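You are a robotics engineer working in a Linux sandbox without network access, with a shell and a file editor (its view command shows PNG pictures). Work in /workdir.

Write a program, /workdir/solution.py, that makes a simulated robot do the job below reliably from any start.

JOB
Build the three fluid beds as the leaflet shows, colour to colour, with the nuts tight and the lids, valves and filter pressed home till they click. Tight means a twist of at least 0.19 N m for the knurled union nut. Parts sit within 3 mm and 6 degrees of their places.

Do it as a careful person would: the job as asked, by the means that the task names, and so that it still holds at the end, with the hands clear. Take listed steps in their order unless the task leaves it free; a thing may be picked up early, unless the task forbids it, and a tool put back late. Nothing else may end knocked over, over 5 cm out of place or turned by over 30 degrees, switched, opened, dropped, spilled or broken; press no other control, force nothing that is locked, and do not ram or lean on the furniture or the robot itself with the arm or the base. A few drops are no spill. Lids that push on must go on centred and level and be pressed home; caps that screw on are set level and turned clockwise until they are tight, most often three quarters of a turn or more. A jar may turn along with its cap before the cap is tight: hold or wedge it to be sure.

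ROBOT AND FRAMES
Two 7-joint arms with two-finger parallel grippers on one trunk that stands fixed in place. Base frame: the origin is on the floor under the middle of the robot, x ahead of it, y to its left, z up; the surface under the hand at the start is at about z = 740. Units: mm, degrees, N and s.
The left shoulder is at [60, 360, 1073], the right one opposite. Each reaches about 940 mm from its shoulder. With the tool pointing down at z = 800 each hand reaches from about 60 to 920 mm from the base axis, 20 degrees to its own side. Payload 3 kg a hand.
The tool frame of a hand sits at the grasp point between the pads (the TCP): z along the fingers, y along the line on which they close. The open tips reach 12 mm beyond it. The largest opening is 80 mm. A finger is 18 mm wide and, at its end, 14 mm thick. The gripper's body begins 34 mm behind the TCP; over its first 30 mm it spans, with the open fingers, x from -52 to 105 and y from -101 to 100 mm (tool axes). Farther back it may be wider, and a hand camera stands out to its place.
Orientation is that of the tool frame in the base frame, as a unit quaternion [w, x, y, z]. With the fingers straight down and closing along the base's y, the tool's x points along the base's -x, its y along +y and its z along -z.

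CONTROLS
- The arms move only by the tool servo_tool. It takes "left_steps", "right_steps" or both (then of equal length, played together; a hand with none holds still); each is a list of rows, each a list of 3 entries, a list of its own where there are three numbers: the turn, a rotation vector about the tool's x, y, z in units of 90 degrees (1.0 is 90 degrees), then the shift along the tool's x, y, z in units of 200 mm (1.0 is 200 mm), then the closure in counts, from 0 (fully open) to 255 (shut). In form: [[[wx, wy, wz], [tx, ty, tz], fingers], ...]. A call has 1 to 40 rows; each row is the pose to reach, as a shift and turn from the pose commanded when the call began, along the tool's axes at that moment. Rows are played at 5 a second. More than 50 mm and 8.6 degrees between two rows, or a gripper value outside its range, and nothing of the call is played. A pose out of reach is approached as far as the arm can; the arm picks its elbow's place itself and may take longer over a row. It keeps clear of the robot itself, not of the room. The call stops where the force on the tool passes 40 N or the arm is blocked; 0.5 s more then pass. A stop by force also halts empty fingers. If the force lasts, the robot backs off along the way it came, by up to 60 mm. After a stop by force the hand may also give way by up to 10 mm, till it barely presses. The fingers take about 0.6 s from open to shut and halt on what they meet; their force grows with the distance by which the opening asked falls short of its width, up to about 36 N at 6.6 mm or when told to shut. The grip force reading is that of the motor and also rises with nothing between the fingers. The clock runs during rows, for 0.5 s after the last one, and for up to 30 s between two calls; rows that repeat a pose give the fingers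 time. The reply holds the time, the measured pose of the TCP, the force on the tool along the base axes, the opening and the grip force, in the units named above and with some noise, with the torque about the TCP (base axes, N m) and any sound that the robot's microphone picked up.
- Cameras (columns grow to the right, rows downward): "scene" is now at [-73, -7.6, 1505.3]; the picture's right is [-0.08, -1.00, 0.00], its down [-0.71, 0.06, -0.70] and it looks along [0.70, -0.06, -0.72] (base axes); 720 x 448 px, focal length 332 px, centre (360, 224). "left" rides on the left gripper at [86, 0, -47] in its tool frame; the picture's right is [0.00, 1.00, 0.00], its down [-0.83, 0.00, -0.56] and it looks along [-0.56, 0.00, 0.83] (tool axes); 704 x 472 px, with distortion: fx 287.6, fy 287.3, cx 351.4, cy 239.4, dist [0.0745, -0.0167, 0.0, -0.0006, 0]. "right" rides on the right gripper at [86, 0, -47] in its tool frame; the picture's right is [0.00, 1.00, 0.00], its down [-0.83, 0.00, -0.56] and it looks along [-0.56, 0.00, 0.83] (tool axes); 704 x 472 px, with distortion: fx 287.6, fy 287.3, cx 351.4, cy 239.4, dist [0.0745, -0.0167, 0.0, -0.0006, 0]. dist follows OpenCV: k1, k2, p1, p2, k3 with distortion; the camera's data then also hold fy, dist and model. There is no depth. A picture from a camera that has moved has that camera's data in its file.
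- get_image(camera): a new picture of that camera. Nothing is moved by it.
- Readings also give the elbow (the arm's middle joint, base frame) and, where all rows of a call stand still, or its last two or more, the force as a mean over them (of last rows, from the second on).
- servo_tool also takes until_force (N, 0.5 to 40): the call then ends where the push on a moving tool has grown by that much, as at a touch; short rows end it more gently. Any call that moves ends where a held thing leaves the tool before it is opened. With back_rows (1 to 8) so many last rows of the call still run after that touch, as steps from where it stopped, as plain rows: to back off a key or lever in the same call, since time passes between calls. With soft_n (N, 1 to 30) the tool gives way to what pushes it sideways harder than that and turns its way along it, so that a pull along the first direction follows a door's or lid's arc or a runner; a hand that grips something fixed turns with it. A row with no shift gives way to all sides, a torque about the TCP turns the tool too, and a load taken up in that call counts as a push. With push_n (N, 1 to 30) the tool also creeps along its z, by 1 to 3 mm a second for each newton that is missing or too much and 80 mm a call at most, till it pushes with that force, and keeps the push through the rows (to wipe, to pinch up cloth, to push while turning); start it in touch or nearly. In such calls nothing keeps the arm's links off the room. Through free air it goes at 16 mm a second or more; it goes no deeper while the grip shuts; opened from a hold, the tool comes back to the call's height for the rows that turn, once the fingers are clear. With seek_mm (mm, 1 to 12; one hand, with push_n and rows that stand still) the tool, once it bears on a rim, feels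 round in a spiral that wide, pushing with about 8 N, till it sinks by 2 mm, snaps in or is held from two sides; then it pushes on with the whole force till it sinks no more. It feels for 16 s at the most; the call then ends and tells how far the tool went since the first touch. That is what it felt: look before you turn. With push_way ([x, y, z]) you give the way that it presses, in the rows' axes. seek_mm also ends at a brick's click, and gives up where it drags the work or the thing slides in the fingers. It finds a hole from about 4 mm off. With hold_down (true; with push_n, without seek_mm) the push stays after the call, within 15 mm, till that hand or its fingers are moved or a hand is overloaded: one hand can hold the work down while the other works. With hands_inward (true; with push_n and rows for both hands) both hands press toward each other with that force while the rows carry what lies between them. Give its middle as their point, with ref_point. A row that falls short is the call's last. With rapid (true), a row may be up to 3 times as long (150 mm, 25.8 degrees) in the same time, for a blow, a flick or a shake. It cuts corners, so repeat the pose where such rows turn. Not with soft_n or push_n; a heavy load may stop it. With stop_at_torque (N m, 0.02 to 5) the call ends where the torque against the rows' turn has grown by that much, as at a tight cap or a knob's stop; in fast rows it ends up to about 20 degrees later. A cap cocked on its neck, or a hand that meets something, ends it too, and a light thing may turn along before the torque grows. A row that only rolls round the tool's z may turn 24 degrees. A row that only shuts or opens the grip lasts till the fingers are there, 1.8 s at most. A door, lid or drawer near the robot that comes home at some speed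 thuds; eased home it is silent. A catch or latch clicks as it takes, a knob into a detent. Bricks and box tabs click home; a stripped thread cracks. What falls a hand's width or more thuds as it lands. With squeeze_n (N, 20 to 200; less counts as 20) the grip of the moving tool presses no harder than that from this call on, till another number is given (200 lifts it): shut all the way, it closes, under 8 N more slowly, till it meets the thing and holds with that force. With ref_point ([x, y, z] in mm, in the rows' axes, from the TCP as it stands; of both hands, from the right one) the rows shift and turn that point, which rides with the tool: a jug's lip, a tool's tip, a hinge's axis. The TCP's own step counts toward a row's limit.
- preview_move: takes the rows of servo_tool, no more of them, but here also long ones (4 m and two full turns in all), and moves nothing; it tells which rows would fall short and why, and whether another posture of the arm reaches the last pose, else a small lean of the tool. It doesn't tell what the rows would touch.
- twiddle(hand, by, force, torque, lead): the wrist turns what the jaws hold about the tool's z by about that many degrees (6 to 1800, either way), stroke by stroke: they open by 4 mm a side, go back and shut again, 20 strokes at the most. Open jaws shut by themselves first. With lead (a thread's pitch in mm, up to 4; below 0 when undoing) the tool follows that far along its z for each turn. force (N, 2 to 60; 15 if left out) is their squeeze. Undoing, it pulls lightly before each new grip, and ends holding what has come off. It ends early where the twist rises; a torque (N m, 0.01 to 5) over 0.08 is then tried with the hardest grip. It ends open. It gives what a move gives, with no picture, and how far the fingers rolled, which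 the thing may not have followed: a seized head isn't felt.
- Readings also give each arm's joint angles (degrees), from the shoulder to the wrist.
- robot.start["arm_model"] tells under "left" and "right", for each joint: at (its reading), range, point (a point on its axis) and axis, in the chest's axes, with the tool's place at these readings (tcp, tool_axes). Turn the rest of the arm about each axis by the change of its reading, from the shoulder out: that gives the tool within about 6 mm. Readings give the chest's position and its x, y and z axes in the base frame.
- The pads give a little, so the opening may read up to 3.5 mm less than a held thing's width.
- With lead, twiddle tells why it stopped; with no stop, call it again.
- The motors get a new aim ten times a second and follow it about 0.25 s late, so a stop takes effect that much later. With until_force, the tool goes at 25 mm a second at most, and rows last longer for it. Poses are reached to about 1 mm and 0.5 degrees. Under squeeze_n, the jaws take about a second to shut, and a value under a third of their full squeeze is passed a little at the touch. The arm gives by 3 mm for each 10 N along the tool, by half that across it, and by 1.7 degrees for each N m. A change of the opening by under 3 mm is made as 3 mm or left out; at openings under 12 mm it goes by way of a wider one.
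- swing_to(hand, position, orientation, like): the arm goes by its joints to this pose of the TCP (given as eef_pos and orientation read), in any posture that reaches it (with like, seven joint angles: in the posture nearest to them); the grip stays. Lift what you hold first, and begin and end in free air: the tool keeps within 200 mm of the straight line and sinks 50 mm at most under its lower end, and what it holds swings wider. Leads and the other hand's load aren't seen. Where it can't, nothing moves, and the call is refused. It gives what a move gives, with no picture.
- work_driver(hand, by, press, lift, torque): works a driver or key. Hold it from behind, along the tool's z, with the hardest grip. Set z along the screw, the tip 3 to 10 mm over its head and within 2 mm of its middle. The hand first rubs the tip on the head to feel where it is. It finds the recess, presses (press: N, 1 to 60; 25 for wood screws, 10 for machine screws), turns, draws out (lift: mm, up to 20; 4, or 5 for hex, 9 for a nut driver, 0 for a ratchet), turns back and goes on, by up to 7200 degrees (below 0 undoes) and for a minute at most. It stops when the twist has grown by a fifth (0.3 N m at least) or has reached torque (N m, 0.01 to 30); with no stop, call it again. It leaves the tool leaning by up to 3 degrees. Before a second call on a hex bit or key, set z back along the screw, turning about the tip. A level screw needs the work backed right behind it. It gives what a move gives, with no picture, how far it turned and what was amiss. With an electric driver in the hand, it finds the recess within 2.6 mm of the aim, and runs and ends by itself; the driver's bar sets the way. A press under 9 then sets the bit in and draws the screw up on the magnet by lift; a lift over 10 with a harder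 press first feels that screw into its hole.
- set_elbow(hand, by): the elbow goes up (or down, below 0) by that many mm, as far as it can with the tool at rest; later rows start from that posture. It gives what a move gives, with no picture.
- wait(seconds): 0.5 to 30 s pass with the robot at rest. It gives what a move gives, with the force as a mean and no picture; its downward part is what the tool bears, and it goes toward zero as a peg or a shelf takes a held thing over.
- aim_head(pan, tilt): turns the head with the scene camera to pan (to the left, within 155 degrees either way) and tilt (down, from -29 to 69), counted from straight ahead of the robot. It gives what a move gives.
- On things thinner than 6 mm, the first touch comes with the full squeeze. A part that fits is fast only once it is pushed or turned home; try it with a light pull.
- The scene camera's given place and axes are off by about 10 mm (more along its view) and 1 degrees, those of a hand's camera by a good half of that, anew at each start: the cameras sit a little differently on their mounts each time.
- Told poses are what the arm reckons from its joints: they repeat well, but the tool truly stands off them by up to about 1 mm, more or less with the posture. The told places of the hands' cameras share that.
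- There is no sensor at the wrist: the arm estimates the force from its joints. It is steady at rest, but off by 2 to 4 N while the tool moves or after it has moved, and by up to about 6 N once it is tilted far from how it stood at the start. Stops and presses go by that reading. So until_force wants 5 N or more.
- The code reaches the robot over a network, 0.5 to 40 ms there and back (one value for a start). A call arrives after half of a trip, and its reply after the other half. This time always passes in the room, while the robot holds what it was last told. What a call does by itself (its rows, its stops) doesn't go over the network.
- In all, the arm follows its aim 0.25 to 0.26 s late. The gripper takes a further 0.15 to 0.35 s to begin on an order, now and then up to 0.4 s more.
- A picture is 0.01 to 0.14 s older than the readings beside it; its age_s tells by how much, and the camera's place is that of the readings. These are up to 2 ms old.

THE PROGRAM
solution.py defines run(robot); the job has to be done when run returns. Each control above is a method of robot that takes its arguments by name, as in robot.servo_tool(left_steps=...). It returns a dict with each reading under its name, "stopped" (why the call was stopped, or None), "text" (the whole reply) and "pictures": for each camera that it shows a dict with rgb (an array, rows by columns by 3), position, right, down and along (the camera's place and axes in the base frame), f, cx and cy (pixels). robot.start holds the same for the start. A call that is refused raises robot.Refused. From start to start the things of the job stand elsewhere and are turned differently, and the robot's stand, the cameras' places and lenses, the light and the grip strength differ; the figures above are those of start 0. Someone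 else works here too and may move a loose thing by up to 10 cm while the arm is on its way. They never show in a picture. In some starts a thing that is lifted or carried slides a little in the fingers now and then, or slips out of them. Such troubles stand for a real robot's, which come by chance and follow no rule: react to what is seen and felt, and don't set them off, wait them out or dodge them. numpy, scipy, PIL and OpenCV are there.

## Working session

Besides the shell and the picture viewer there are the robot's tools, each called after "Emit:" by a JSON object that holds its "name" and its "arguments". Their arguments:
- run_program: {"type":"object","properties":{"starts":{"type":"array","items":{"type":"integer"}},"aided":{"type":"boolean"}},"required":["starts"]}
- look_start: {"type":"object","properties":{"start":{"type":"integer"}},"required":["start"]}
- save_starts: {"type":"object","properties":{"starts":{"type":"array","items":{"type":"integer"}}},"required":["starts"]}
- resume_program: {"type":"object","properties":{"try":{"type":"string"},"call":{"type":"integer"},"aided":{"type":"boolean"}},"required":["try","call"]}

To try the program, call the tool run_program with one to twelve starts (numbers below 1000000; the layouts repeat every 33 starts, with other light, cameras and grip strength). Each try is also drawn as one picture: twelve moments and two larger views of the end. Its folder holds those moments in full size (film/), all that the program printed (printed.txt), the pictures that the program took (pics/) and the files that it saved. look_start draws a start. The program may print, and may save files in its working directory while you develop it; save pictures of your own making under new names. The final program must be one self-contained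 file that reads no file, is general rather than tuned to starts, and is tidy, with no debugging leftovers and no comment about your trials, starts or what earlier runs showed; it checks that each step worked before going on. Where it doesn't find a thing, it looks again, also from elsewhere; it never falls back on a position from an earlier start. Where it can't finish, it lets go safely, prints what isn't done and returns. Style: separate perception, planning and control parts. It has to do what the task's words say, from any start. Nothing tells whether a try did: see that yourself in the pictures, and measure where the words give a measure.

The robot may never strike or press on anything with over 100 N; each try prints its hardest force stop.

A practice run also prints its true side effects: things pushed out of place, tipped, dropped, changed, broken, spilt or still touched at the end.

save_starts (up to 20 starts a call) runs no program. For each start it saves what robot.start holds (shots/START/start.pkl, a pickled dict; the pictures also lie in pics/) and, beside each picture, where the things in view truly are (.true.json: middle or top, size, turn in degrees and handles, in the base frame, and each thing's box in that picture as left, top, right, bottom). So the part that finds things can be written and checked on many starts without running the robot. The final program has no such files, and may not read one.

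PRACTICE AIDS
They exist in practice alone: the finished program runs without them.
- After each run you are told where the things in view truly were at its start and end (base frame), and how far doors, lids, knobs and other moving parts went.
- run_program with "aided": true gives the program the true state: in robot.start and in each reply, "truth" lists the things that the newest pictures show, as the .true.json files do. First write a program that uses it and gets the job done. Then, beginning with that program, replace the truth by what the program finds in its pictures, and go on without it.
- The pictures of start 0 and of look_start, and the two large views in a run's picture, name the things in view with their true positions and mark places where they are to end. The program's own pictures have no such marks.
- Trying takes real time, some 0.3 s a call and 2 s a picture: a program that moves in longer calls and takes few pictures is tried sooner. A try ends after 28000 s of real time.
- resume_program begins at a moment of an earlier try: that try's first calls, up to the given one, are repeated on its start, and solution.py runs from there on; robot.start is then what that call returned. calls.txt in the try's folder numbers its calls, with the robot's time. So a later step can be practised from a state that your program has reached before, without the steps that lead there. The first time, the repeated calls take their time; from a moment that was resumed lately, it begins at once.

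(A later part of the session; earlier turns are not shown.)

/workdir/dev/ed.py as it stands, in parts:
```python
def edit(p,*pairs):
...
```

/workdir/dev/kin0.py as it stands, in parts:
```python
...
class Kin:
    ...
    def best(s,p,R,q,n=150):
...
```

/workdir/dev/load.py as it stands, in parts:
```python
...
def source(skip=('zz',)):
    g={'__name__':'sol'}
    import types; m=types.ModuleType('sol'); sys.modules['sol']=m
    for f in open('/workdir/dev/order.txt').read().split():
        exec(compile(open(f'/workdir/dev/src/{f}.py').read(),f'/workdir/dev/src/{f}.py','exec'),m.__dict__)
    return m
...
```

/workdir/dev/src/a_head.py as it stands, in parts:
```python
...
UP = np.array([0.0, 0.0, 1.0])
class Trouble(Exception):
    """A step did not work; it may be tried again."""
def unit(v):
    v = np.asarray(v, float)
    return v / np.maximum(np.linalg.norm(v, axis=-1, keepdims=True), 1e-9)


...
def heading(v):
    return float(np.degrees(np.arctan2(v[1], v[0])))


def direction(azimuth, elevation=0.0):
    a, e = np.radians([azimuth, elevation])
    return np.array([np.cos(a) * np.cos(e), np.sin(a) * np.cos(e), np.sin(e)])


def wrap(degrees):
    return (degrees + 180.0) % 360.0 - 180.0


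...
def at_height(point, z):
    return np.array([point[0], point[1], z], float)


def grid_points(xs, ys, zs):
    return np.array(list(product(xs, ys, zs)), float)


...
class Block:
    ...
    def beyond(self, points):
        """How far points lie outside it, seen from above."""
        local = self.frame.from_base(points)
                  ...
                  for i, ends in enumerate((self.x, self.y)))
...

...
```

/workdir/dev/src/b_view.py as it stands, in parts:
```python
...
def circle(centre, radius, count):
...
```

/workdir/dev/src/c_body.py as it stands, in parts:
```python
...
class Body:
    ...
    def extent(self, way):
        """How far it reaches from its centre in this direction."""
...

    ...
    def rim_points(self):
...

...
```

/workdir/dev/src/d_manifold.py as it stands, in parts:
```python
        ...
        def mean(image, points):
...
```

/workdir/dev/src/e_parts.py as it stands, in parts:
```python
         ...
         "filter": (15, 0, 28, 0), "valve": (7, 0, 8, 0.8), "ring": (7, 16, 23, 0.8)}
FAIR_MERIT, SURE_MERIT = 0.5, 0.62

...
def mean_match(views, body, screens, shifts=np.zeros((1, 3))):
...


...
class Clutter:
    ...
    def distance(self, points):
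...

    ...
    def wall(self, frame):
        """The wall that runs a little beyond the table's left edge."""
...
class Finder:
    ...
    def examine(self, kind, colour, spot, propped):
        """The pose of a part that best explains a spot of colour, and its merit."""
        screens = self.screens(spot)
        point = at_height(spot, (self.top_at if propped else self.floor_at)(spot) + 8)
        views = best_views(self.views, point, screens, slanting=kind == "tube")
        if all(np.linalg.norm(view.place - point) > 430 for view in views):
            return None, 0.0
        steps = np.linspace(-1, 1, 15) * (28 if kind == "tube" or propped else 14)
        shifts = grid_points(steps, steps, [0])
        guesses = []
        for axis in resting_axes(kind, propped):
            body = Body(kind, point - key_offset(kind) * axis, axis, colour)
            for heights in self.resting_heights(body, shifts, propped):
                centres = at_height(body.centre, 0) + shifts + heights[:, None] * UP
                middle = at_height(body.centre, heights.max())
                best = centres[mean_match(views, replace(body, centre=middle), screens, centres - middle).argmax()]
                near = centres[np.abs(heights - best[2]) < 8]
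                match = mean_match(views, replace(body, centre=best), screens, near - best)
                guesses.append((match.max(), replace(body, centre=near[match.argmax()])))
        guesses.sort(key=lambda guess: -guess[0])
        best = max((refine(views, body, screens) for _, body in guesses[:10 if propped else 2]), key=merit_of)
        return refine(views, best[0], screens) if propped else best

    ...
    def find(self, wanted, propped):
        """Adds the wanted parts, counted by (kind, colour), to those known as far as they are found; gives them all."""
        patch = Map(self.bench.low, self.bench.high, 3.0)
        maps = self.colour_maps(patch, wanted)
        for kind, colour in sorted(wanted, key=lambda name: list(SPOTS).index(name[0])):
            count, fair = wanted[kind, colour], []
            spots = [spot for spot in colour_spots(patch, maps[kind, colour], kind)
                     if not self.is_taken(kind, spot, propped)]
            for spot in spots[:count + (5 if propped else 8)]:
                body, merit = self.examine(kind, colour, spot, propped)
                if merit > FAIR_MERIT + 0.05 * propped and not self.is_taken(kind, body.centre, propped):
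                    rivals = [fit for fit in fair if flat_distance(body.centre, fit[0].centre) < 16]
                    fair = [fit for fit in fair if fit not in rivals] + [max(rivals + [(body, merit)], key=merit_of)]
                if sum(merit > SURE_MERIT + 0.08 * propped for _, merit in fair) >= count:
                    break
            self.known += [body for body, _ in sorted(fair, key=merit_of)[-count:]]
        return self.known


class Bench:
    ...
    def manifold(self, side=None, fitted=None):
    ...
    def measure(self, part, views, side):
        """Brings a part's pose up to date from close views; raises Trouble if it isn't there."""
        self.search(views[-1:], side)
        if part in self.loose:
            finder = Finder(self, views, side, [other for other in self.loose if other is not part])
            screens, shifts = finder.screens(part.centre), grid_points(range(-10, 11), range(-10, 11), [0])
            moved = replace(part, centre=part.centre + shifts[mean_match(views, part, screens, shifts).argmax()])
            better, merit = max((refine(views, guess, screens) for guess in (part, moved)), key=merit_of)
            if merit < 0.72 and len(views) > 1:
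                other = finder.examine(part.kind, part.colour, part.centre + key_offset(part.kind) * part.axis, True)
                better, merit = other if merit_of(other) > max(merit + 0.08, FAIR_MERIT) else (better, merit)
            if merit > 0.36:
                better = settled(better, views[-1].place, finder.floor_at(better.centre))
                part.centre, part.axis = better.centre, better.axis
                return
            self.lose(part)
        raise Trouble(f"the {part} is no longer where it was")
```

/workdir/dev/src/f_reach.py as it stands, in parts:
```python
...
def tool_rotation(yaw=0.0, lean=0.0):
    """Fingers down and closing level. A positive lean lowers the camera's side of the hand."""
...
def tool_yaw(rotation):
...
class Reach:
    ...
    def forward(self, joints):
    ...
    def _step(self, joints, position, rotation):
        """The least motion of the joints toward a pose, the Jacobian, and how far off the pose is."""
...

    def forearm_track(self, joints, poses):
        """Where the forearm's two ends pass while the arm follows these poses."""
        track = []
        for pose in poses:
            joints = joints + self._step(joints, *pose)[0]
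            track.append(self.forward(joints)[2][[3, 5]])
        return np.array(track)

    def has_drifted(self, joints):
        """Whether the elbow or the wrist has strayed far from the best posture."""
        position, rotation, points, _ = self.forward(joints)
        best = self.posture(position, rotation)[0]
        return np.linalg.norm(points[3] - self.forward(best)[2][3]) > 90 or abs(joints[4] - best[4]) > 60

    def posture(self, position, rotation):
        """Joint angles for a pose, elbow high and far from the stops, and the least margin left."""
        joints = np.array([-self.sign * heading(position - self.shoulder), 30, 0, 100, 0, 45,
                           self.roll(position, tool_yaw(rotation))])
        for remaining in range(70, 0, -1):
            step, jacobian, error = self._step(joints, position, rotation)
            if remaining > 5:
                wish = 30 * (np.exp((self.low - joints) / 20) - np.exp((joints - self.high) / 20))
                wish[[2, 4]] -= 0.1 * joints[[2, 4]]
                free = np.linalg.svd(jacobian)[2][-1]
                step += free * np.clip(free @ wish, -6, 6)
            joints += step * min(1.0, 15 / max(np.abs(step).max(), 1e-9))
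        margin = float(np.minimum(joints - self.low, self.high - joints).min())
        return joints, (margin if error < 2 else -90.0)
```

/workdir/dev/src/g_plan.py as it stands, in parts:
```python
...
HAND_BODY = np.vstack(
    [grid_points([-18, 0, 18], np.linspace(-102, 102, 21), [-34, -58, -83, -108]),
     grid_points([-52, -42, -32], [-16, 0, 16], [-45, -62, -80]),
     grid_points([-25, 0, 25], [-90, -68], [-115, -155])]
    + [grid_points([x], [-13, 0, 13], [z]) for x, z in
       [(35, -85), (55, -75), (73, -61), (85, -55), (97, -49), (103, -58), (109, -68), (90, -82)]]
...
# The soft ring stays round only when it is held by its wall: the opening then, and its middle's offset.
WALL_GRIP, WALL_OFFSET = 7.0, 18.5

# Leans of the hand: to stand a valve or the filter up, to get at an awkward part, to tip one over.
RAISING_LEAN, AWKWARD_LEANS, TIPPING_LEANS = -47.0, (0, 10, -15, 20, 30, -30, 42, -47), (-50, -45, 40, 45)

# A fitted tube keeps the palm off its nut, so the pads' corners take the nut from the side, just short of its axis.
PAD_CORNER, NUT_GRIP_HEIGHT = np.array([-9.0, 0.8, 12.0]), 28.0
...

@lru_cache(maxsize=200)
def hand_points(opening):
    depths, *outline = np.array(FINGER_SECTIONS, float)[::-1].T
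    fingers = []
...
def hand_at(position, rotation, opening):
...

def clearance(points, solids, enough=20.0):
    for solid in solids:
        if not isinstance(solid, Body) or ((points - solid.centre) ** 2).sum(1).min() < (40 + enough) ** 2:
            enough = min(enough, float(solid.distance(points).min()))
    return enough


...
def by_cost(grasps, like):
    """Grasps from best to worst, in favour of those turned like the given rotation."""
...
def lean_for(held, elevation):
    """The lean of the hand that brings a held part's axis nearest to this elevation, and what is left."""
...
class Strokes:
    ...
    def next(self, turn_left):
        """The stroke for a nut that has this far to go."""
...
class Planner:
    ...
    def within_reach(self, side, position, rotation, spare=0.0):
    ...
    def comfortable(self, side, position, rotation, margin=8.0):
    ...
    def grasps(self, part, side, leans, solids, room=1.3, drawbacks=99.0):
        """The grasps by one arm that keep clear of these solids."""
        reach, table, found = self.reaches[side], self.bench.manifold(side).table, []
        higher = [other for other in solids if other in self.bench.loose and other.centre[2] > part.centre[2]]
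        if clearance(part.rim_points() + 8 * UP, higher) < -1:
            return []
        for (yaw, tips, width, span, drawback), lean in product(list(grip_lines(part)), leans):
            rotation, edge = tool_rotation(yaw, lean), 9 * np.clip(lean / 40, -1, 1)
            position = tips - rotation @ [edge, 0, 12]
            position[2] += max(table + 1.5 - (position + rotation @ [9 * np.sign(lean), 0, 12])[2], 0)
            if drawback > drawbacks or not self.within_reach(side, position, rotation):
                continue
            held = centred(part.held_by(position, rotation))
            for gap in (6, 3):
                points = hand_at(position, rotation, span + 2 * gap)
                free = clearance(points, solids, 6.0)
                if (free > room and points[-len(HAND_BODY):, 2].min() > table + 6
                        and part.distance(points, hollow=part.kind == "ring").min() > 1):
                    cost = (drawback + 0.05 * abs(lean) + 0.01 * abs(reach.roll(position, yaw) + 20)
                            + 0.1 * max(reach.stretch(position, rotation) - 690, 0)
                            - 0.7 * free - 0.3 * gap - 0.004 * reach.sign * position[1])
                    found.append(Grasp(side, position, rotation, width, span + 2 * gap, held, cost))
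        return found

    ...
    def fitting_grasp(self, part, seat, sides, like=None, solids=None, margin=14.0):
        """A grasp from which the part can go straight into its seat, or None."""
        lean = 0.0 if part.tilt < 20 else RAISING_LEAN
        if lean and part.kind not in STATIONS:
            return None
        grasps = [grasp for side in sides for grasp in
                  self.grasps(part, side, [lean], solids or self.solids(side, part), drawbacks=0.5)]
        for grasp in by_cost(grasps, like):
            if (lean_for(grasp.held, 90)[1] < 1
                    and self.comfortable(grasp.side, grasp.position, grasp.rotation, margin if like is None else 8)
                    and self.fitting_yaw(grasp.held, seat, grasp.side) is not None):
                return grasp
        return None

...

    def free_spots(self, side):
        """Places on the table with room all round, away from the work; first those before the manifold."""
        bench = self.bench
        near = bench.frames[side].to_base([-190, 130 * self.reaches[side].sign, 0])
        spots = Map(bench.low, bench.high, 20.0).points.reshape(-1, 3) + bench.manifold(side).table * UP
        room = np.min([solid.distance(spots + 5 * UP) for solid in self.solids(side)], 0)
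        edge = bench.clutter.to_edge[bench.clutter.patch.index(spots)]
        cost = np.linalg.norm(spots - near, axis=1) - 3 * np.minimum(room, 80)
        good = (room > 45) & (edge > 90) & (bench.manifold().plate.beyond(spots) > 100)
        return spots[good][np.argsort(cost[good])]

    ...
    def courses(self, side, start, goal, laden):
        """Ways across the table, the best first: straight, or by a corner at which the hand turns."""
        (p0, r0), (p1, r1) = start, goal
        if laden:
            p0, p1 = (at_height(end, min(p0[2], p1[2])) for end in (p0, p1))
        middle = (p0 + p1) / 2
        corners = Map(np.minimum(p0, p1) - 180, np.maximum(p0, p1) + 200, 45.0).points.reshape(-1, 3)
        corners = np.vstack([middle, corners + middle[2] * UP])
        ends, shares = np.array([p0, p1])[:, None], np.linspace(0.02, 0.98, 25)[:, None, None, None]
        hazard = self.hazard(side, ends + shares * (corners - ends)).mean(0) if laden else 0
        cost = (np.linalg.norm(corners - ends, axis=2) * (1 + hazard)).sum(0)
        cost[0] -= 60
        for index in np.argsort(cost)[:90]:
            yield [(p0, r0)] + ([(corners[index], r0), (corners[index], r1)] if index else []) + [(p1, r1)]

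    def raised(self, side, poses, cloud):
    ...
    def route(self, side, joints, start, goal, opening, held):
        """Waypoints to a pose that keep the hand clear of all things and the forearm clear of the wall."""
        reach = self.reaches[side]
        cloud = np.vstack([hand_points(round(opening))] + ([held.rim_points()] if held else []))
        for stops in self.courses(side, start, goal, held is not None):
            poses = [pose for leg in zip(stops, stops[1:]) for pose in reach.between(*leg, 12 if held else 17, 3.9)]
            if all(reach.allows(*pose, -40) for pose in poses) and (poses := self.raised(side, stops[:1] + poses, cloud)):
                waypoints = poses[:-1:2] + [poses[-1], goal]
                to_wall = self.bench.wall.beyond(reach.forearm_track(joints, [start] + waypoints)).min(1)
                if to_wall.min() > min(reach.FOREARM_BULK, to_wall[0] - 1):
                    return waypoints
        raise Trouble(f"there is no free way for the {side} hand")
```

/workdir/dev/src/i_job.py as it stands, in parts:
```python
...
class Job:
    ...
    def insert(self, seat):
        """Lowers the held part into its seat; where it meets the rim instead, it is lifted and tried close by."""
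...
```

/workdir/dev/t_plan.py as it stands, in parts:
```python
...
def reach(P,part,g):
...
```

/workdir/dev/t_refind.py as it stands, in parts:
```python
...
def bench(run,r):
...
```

View /tmp/m.png

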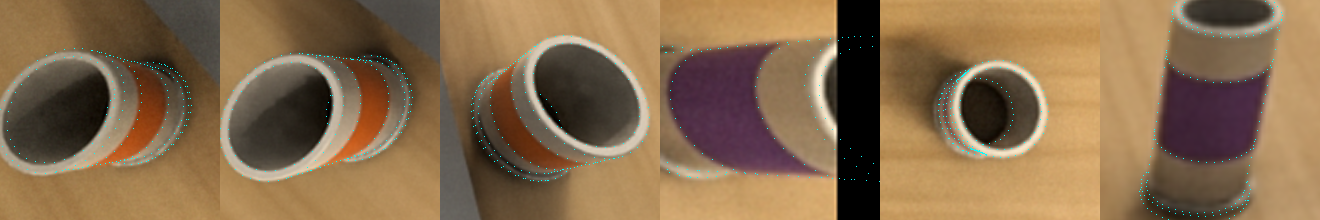

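```bash
cd /workdir/dev; cat /tmp/s1.txt; cat > /tmp/e.py <<'E'
import sys; sys.path.insert(0,'/workdir/dev')
from ed import edit
edit('e_parts.py',
('FAIR_MERIT, SURE_MERIT = 0.5, 0.62','FAIR_MERIT, SURE_MERIT = 0.47, 0.62'),
('''        shifts = grid_points(steps, steps, [0])
        guesses = []
        for axis in resting_axes''','''        shifts, nudges = grid_points(steps, steps, [0]), grid_points(range(-4, 5), range(-4, 5), [0])
        guesses = []
        for axis in resting_axes'''),
('''                near = centres[np.abs(heights - best[2]) < 8]
                match = mean_match(views, replace(body, centre=best), screens, near - best)
                guesses.append((match.max(), replace(body, centre=near[match.argmax()])))
''','''                match = mean_match(views, replace(body, centre=best), screens, nudges)
                guesses.append((match.max(), replace(body, centre=best + nudges[match.argmax()])))
'''),
('merit > FAIR_MERIT + 0.05 * propped','merit > FAIR_MERIT + 0.08 * propped'),
('max(merit + 0.08, FAIR_MERIT)','max(merit, FAIR_MERIT) + 0.08'))

edit('f_reach.py',
(('    def forearm_track','    def has_drifted'),'''    def track(self, joints, poses):
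        """The joints' angles and the forearm's two ends while the arm follows these poses."""
        angles = []
        for pose in poses:
            joints = joints + self._step(joints, *pose)[0]
            angles.append(joints)
        return np.array(angles), np.array([self.forward(joints)[2][[3, 5]] for joints in angles])

    def margin(self, joints):
        """How far the joints are from the nearest stop."""
        return np.minimum(joints - self.low, self.high - joints).min(-1)

'''),
('''        margin = float(np.minimum(joints - self.low, self.high - joints).min())
        return joints, (margin if error < 2 else -90.0)''','''        return joints, (self.margin(joints) if error < 2 else -90.0)'''))

edit('g_plan.py',
('''# A fitted tube keeps''','''# How far from level a part may be put down and still fall back into place.
SLANT_LIMIT = {"disc": 55, "ring": 55, "tube": 15, "nut": 42, "lid": 42, "valve": 40, "filter": 40}

# A fitted tube keeps'''),
('''def clearance(''','''def swept(points, way, step=10.0):
    """Points all along their way."""
    shares = np.linspace(0, 1, int(np.linalg.norm(way) / step) + 2)
    return (points + shares[:, None, None] * way).reshape(-1, 3)


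def clearance('''),
('''                if (free > room and points[-len(HAND_BODY):, 2].min() > table + 6
                        and part.distance(points, hollow=part.kind == "ring").min() > 1):''',
'''                if (free > room and points[-len(HAND_BODY):, 2].min() > table + 6
                        and part.distance(points, hollow=part.kind == "ring").min() > 1
                        and clearance(swept(points[:-len(HAND_BODY)], 25 * UP), solids, 2.0) > 1):'''),
(('        for grasp in by_cost(grasps, like):\n            if lean_for(grasp.held, elevation)[1] < 12','    def free_spots'),
'''        for limit, grasp in product((12, SLANT_LIMIT[part.kind]), by_cost(grasps, like)):
            if (lean_for(grasp.held, elevation)[1] < limit
                    and self.comfortable(grasp.side, grasp.position, grasp.rotation)):
                return grasp
        return None

    def escapes(self, part):
        """Ways in which a part can slide to where there is more room round it, the best first."""
        solids, yaw = self.solids(None, part), self.bench.manifold().frame.yaw
        points = part.rim_points() + 4 * UP
        squeeze, ways = min(clearance(points, solids), 0) - 1.5, []
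        for azimuth, length in product(range(0, 360, 15), (25, 45, 70, 100, 135)):
            way = length * direction(yaw + azimuth)
            around = circle(part.centre + way, part.radius + 24, 16)[0]
            if clearance(swept(points, way), solids) > squeeze:
                cramped = np.mean(np.min([solid.distance(around) for solid in solids], 0) < 1)
                ways.append((600 * cramped + length, way))
        return [way for _, way in sorted(ways, key=lambda option: option[0])]

    def shove(self, part):
        """How the fingertips can push a part that can't be gripped: side, the tool's first pose and its way; or None."""
        for way in self.escapes(part):
            behind = at_height(part.centre, part.foot + 3) - (part.extent(-unit(way)) + 3) * unit(way)
            sides = sorted(self.reaches, key=lambda side: -self.reaches[side].sign * behind[1])
            for lean, spin, side in product((0, 20, -20, 40, -40), (0, 180, 90, -90), sides):
                rotation = tool_rotation(heading(way) + spin, lean)
                tips = hand_at(np.zeros(3), rotation, FORK_OPENING)
                tips = tips[tips[:, 2] < tips[:, 2].min() + part.top - part.foot]
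                position = behind - (tips @ unit(way)).max() * unit(way) - tips[:, 2].min() * UP
                hand = hand_at(position, rotation, FORK_OPENING)
                if (all(self.within_reach(side, position + share * way, rotation) for share in (0, 1))
                        and all(clearance(swept(hand, move), self.solids(side, part), 2.0) > 1.3 for move in (30 * UP, way))
                        and self.comfortable(side, position, rotation)):
                    return side, position, rotation, way
        return None

'''),
('''WALL_GRIP, WALL_OFFSET = 7.0, 18.5
''','''WALL_GRIP, WALL_OFFSET = 7.0, 18.5
# The opening at which the fingertips push a part along.
FORK_OPENING = 8
'''),
('''            yield [(p0, r0)] + ([(corners[index], r0), (corners[index], r1)] if index else []) + [(p1, r1)]
''','''            yield [(p0, r0)] + [(corners[index], rotation) for rotation in turning if index] + [(p1, r1)]
'''),
('''        cost[0] -= 60
''','''        cost[0] -= 60
        yaws = tool_yaw(r0), tool_yaw(r1)
        turning = [r0] + [tool_rotation(yaw) for yaw in yaws if abs(wrap(yaws[1] - yaws[0])) > 50] + [r1]
'''),
('by a corner at which the hand turns."""','by a corner at which the hand turns, upright if far."""'),
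(('''                to_wall = self.bench''','        raise Trouble(f"there is no free way'),
'''                angles, forearm = reach.track(joints, [start] + waypoints)
                to_wall, to_stops = self.bench.wall.beyond(forearm).min(1), reach.margin(angles)
                if (to_wall.min() > min(reach.FOREARM_BULK, to_wall[0] - 1) and to_stops.min() > min(2, to_stops[0] - 1)
                        and np.abs(np.diff(angles, axis=0)).max() < WRIST_PACE):
                    return waypoints
'''),
('''"""Waypoints to a pose that keep the hand clear of all things and the forearm clear of the wall."""''',
 '''"""Waypoints to a pose that keep the hand off all things, the forearm off the wall, the joints off their stops."""'''),
('''

@lru_cache(maxsize=200)''','''# The most that a joint can turn from one waypoint to the next.
WRIST_PACE = 25.0


@lru_cache(maxsize=200)'''))
E
python /tmp/e.py && (timeout 300 python t_refind.py 6 9 123 127 131 138 151 153 83 146 166 | sed 's/\.0\b//g' > /tmp/s.txt &) ; sed -i 's/B.loose,B.fitted=r\[.loose.\],\[\];/B.loose,B.fitted,B.lost=r["loose"],[],[];/' load.py; timeout 500 python t_plan.py 026_start{0,1,2,3,4}; cat /tmp/s.txt
```

```text
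lid true [0.77, 0.8, 0.81, 0.81, 0.82, 0.84] median 0.87 false []
tube true [0.49, 0.58, 0.61, 0.62, 0.65, 0.67] median 0.75 false [0.35, 0.35, 0.36, 0.38]
nut true [0.62, 0.65, 0.68, 0.7, 0.71, 0.73] median 0.82 false []
disc true [0.75, 0.76, 0.79, 0.79, 0.81, 0.82] median 0.85 false []
filter true [0.72, 0.72, 0.77, 0.78, 0.8, 0.81] median 0.78 false [0.35, 0.35, 0.36, 0.37]
valve true [0.69, 0.69, 0.72, 0.75, 0.75, 0.76] median 0.78 false []
ring true [0.66, 0.66, 0.7, 0.71, 0.73, 0.73] median 0.74 false []
026_start0 55 [disc 771,404 l l-15 w45] dl8 dl13 dl15 rl11 rl17 blk [valve 537,57 l l10 w17] rl18 hem [valve 653,137 l l0 w36] tr25 tr17 tr16 nr24 nr27 nr16 Nl38:32 Nr50:11 Nr38:32 lr11 ll21 [lid 854,59 l l30 w47] ll13 vl16 vl24 [valve 869,-254 r l20 w36] vr14 [filter 578,32 l l0 w55] fl31
026_start1 24 dl12 dl20 dl20 rl18 rl25 rl27 hem [filter 725,-38 r l0 w55] hem !!! cannot take purple tube [919.3    9.49 761.19]
026_start2 41 dl17 dl18 dl21 rl17 rr30(y308) rl25 tr32 [tube 877,-245 r l20 w40] tr24 tr11 nr25 nr26 nr17 Nr50:38 Nr50:11 Nr38:33 ll9 [lid 815,250 l l10 w47] ll12 ll31 [valve 742,269 l l0 w17] vl15 [valve 732,-188 r l0 w17] vr14 [valve 856,-317 r l10 w17] vr14 [filter 490,-212 r l0 w26] fr15
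026_start3 37 dl13 dl19 dl17 rl21 rl13 rr10 tr29 tr13 tr8 nr24 nr22 nr17 Nr50:38 Nl50:11 Nl50:38 ll8 ll8 [lid 809,396 l l10 w47] ll27 [valve 681,27 l l0 w36] vl14 [valve 703,-41 r l0 w36] vr14 [valve 869,-337 r l20 w17] vr14 [filter 598,-411 r l0 w26] fr15
026_start4 38 [disc 873,453 l l20 w45] dl7 dl17 dl23 rl18 rl24 rl9 [tube 826,-117 r l20 w40] tr15 tr28 tr13 nr17 nr21 nr21 Nr50:38 Nr50:11 Nr38:32 ll6 [lid 895,324 l l30 w47] ll11 ll20 [valve 698,376 l l0 w17] vl15 [valve 768,-143 r l30 w17] vr16 vr26 [filter 760,-327 r l0 w26] fr15
6 ring 3 ([655, 94, 788], 57) -> [([655, 94, 788], 56)] 0.00 0.00 0.72 5s 
9 tube 2 ([741, -86, 775], 55) -> [([741, -87, 775], 54)] 0.35 0.83 12s 
123 disc 2 ([771, 94, 754], 27) -> [([770, 95, 754], 27)] 0.93 3s 
127 ring 3 ([634, -11, 795], 30) -> [([633, -10, 795], 30)] 0.00 0.57 0.48 0.63 0.00 0.48 10s 
131 ring 3 ([642, -11, 796], 180) -> [([641, -11, 796], 0)] 0.65 0.60 0.53 0.00 0.65 0.59 15s 
138 tube 3 ([625, 79, 822], 13) -> [([624, 79, 822], 13)] 0.80 10s 
151 disc 2 ([650, 165, 784], 36) -> [([650, 164, 785], 36)] 0.94 3s 
153 ring 3 ([664, -52, 796], 0) -> [([663, -54, 796], 0)] 0.00 0.00 0.00 0.71 4s 
83 valve 2 None -> [([636, 227, 758], 177)] 0.00 0.65 0.00 0.00 0.00 0.00 7s 
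146 filter 2 None -> [([583, -180, 782], 90)] 0.87 9s 
166 valve 2 None -> [([629, 41, 778], 83)] 0.81 8s 
```

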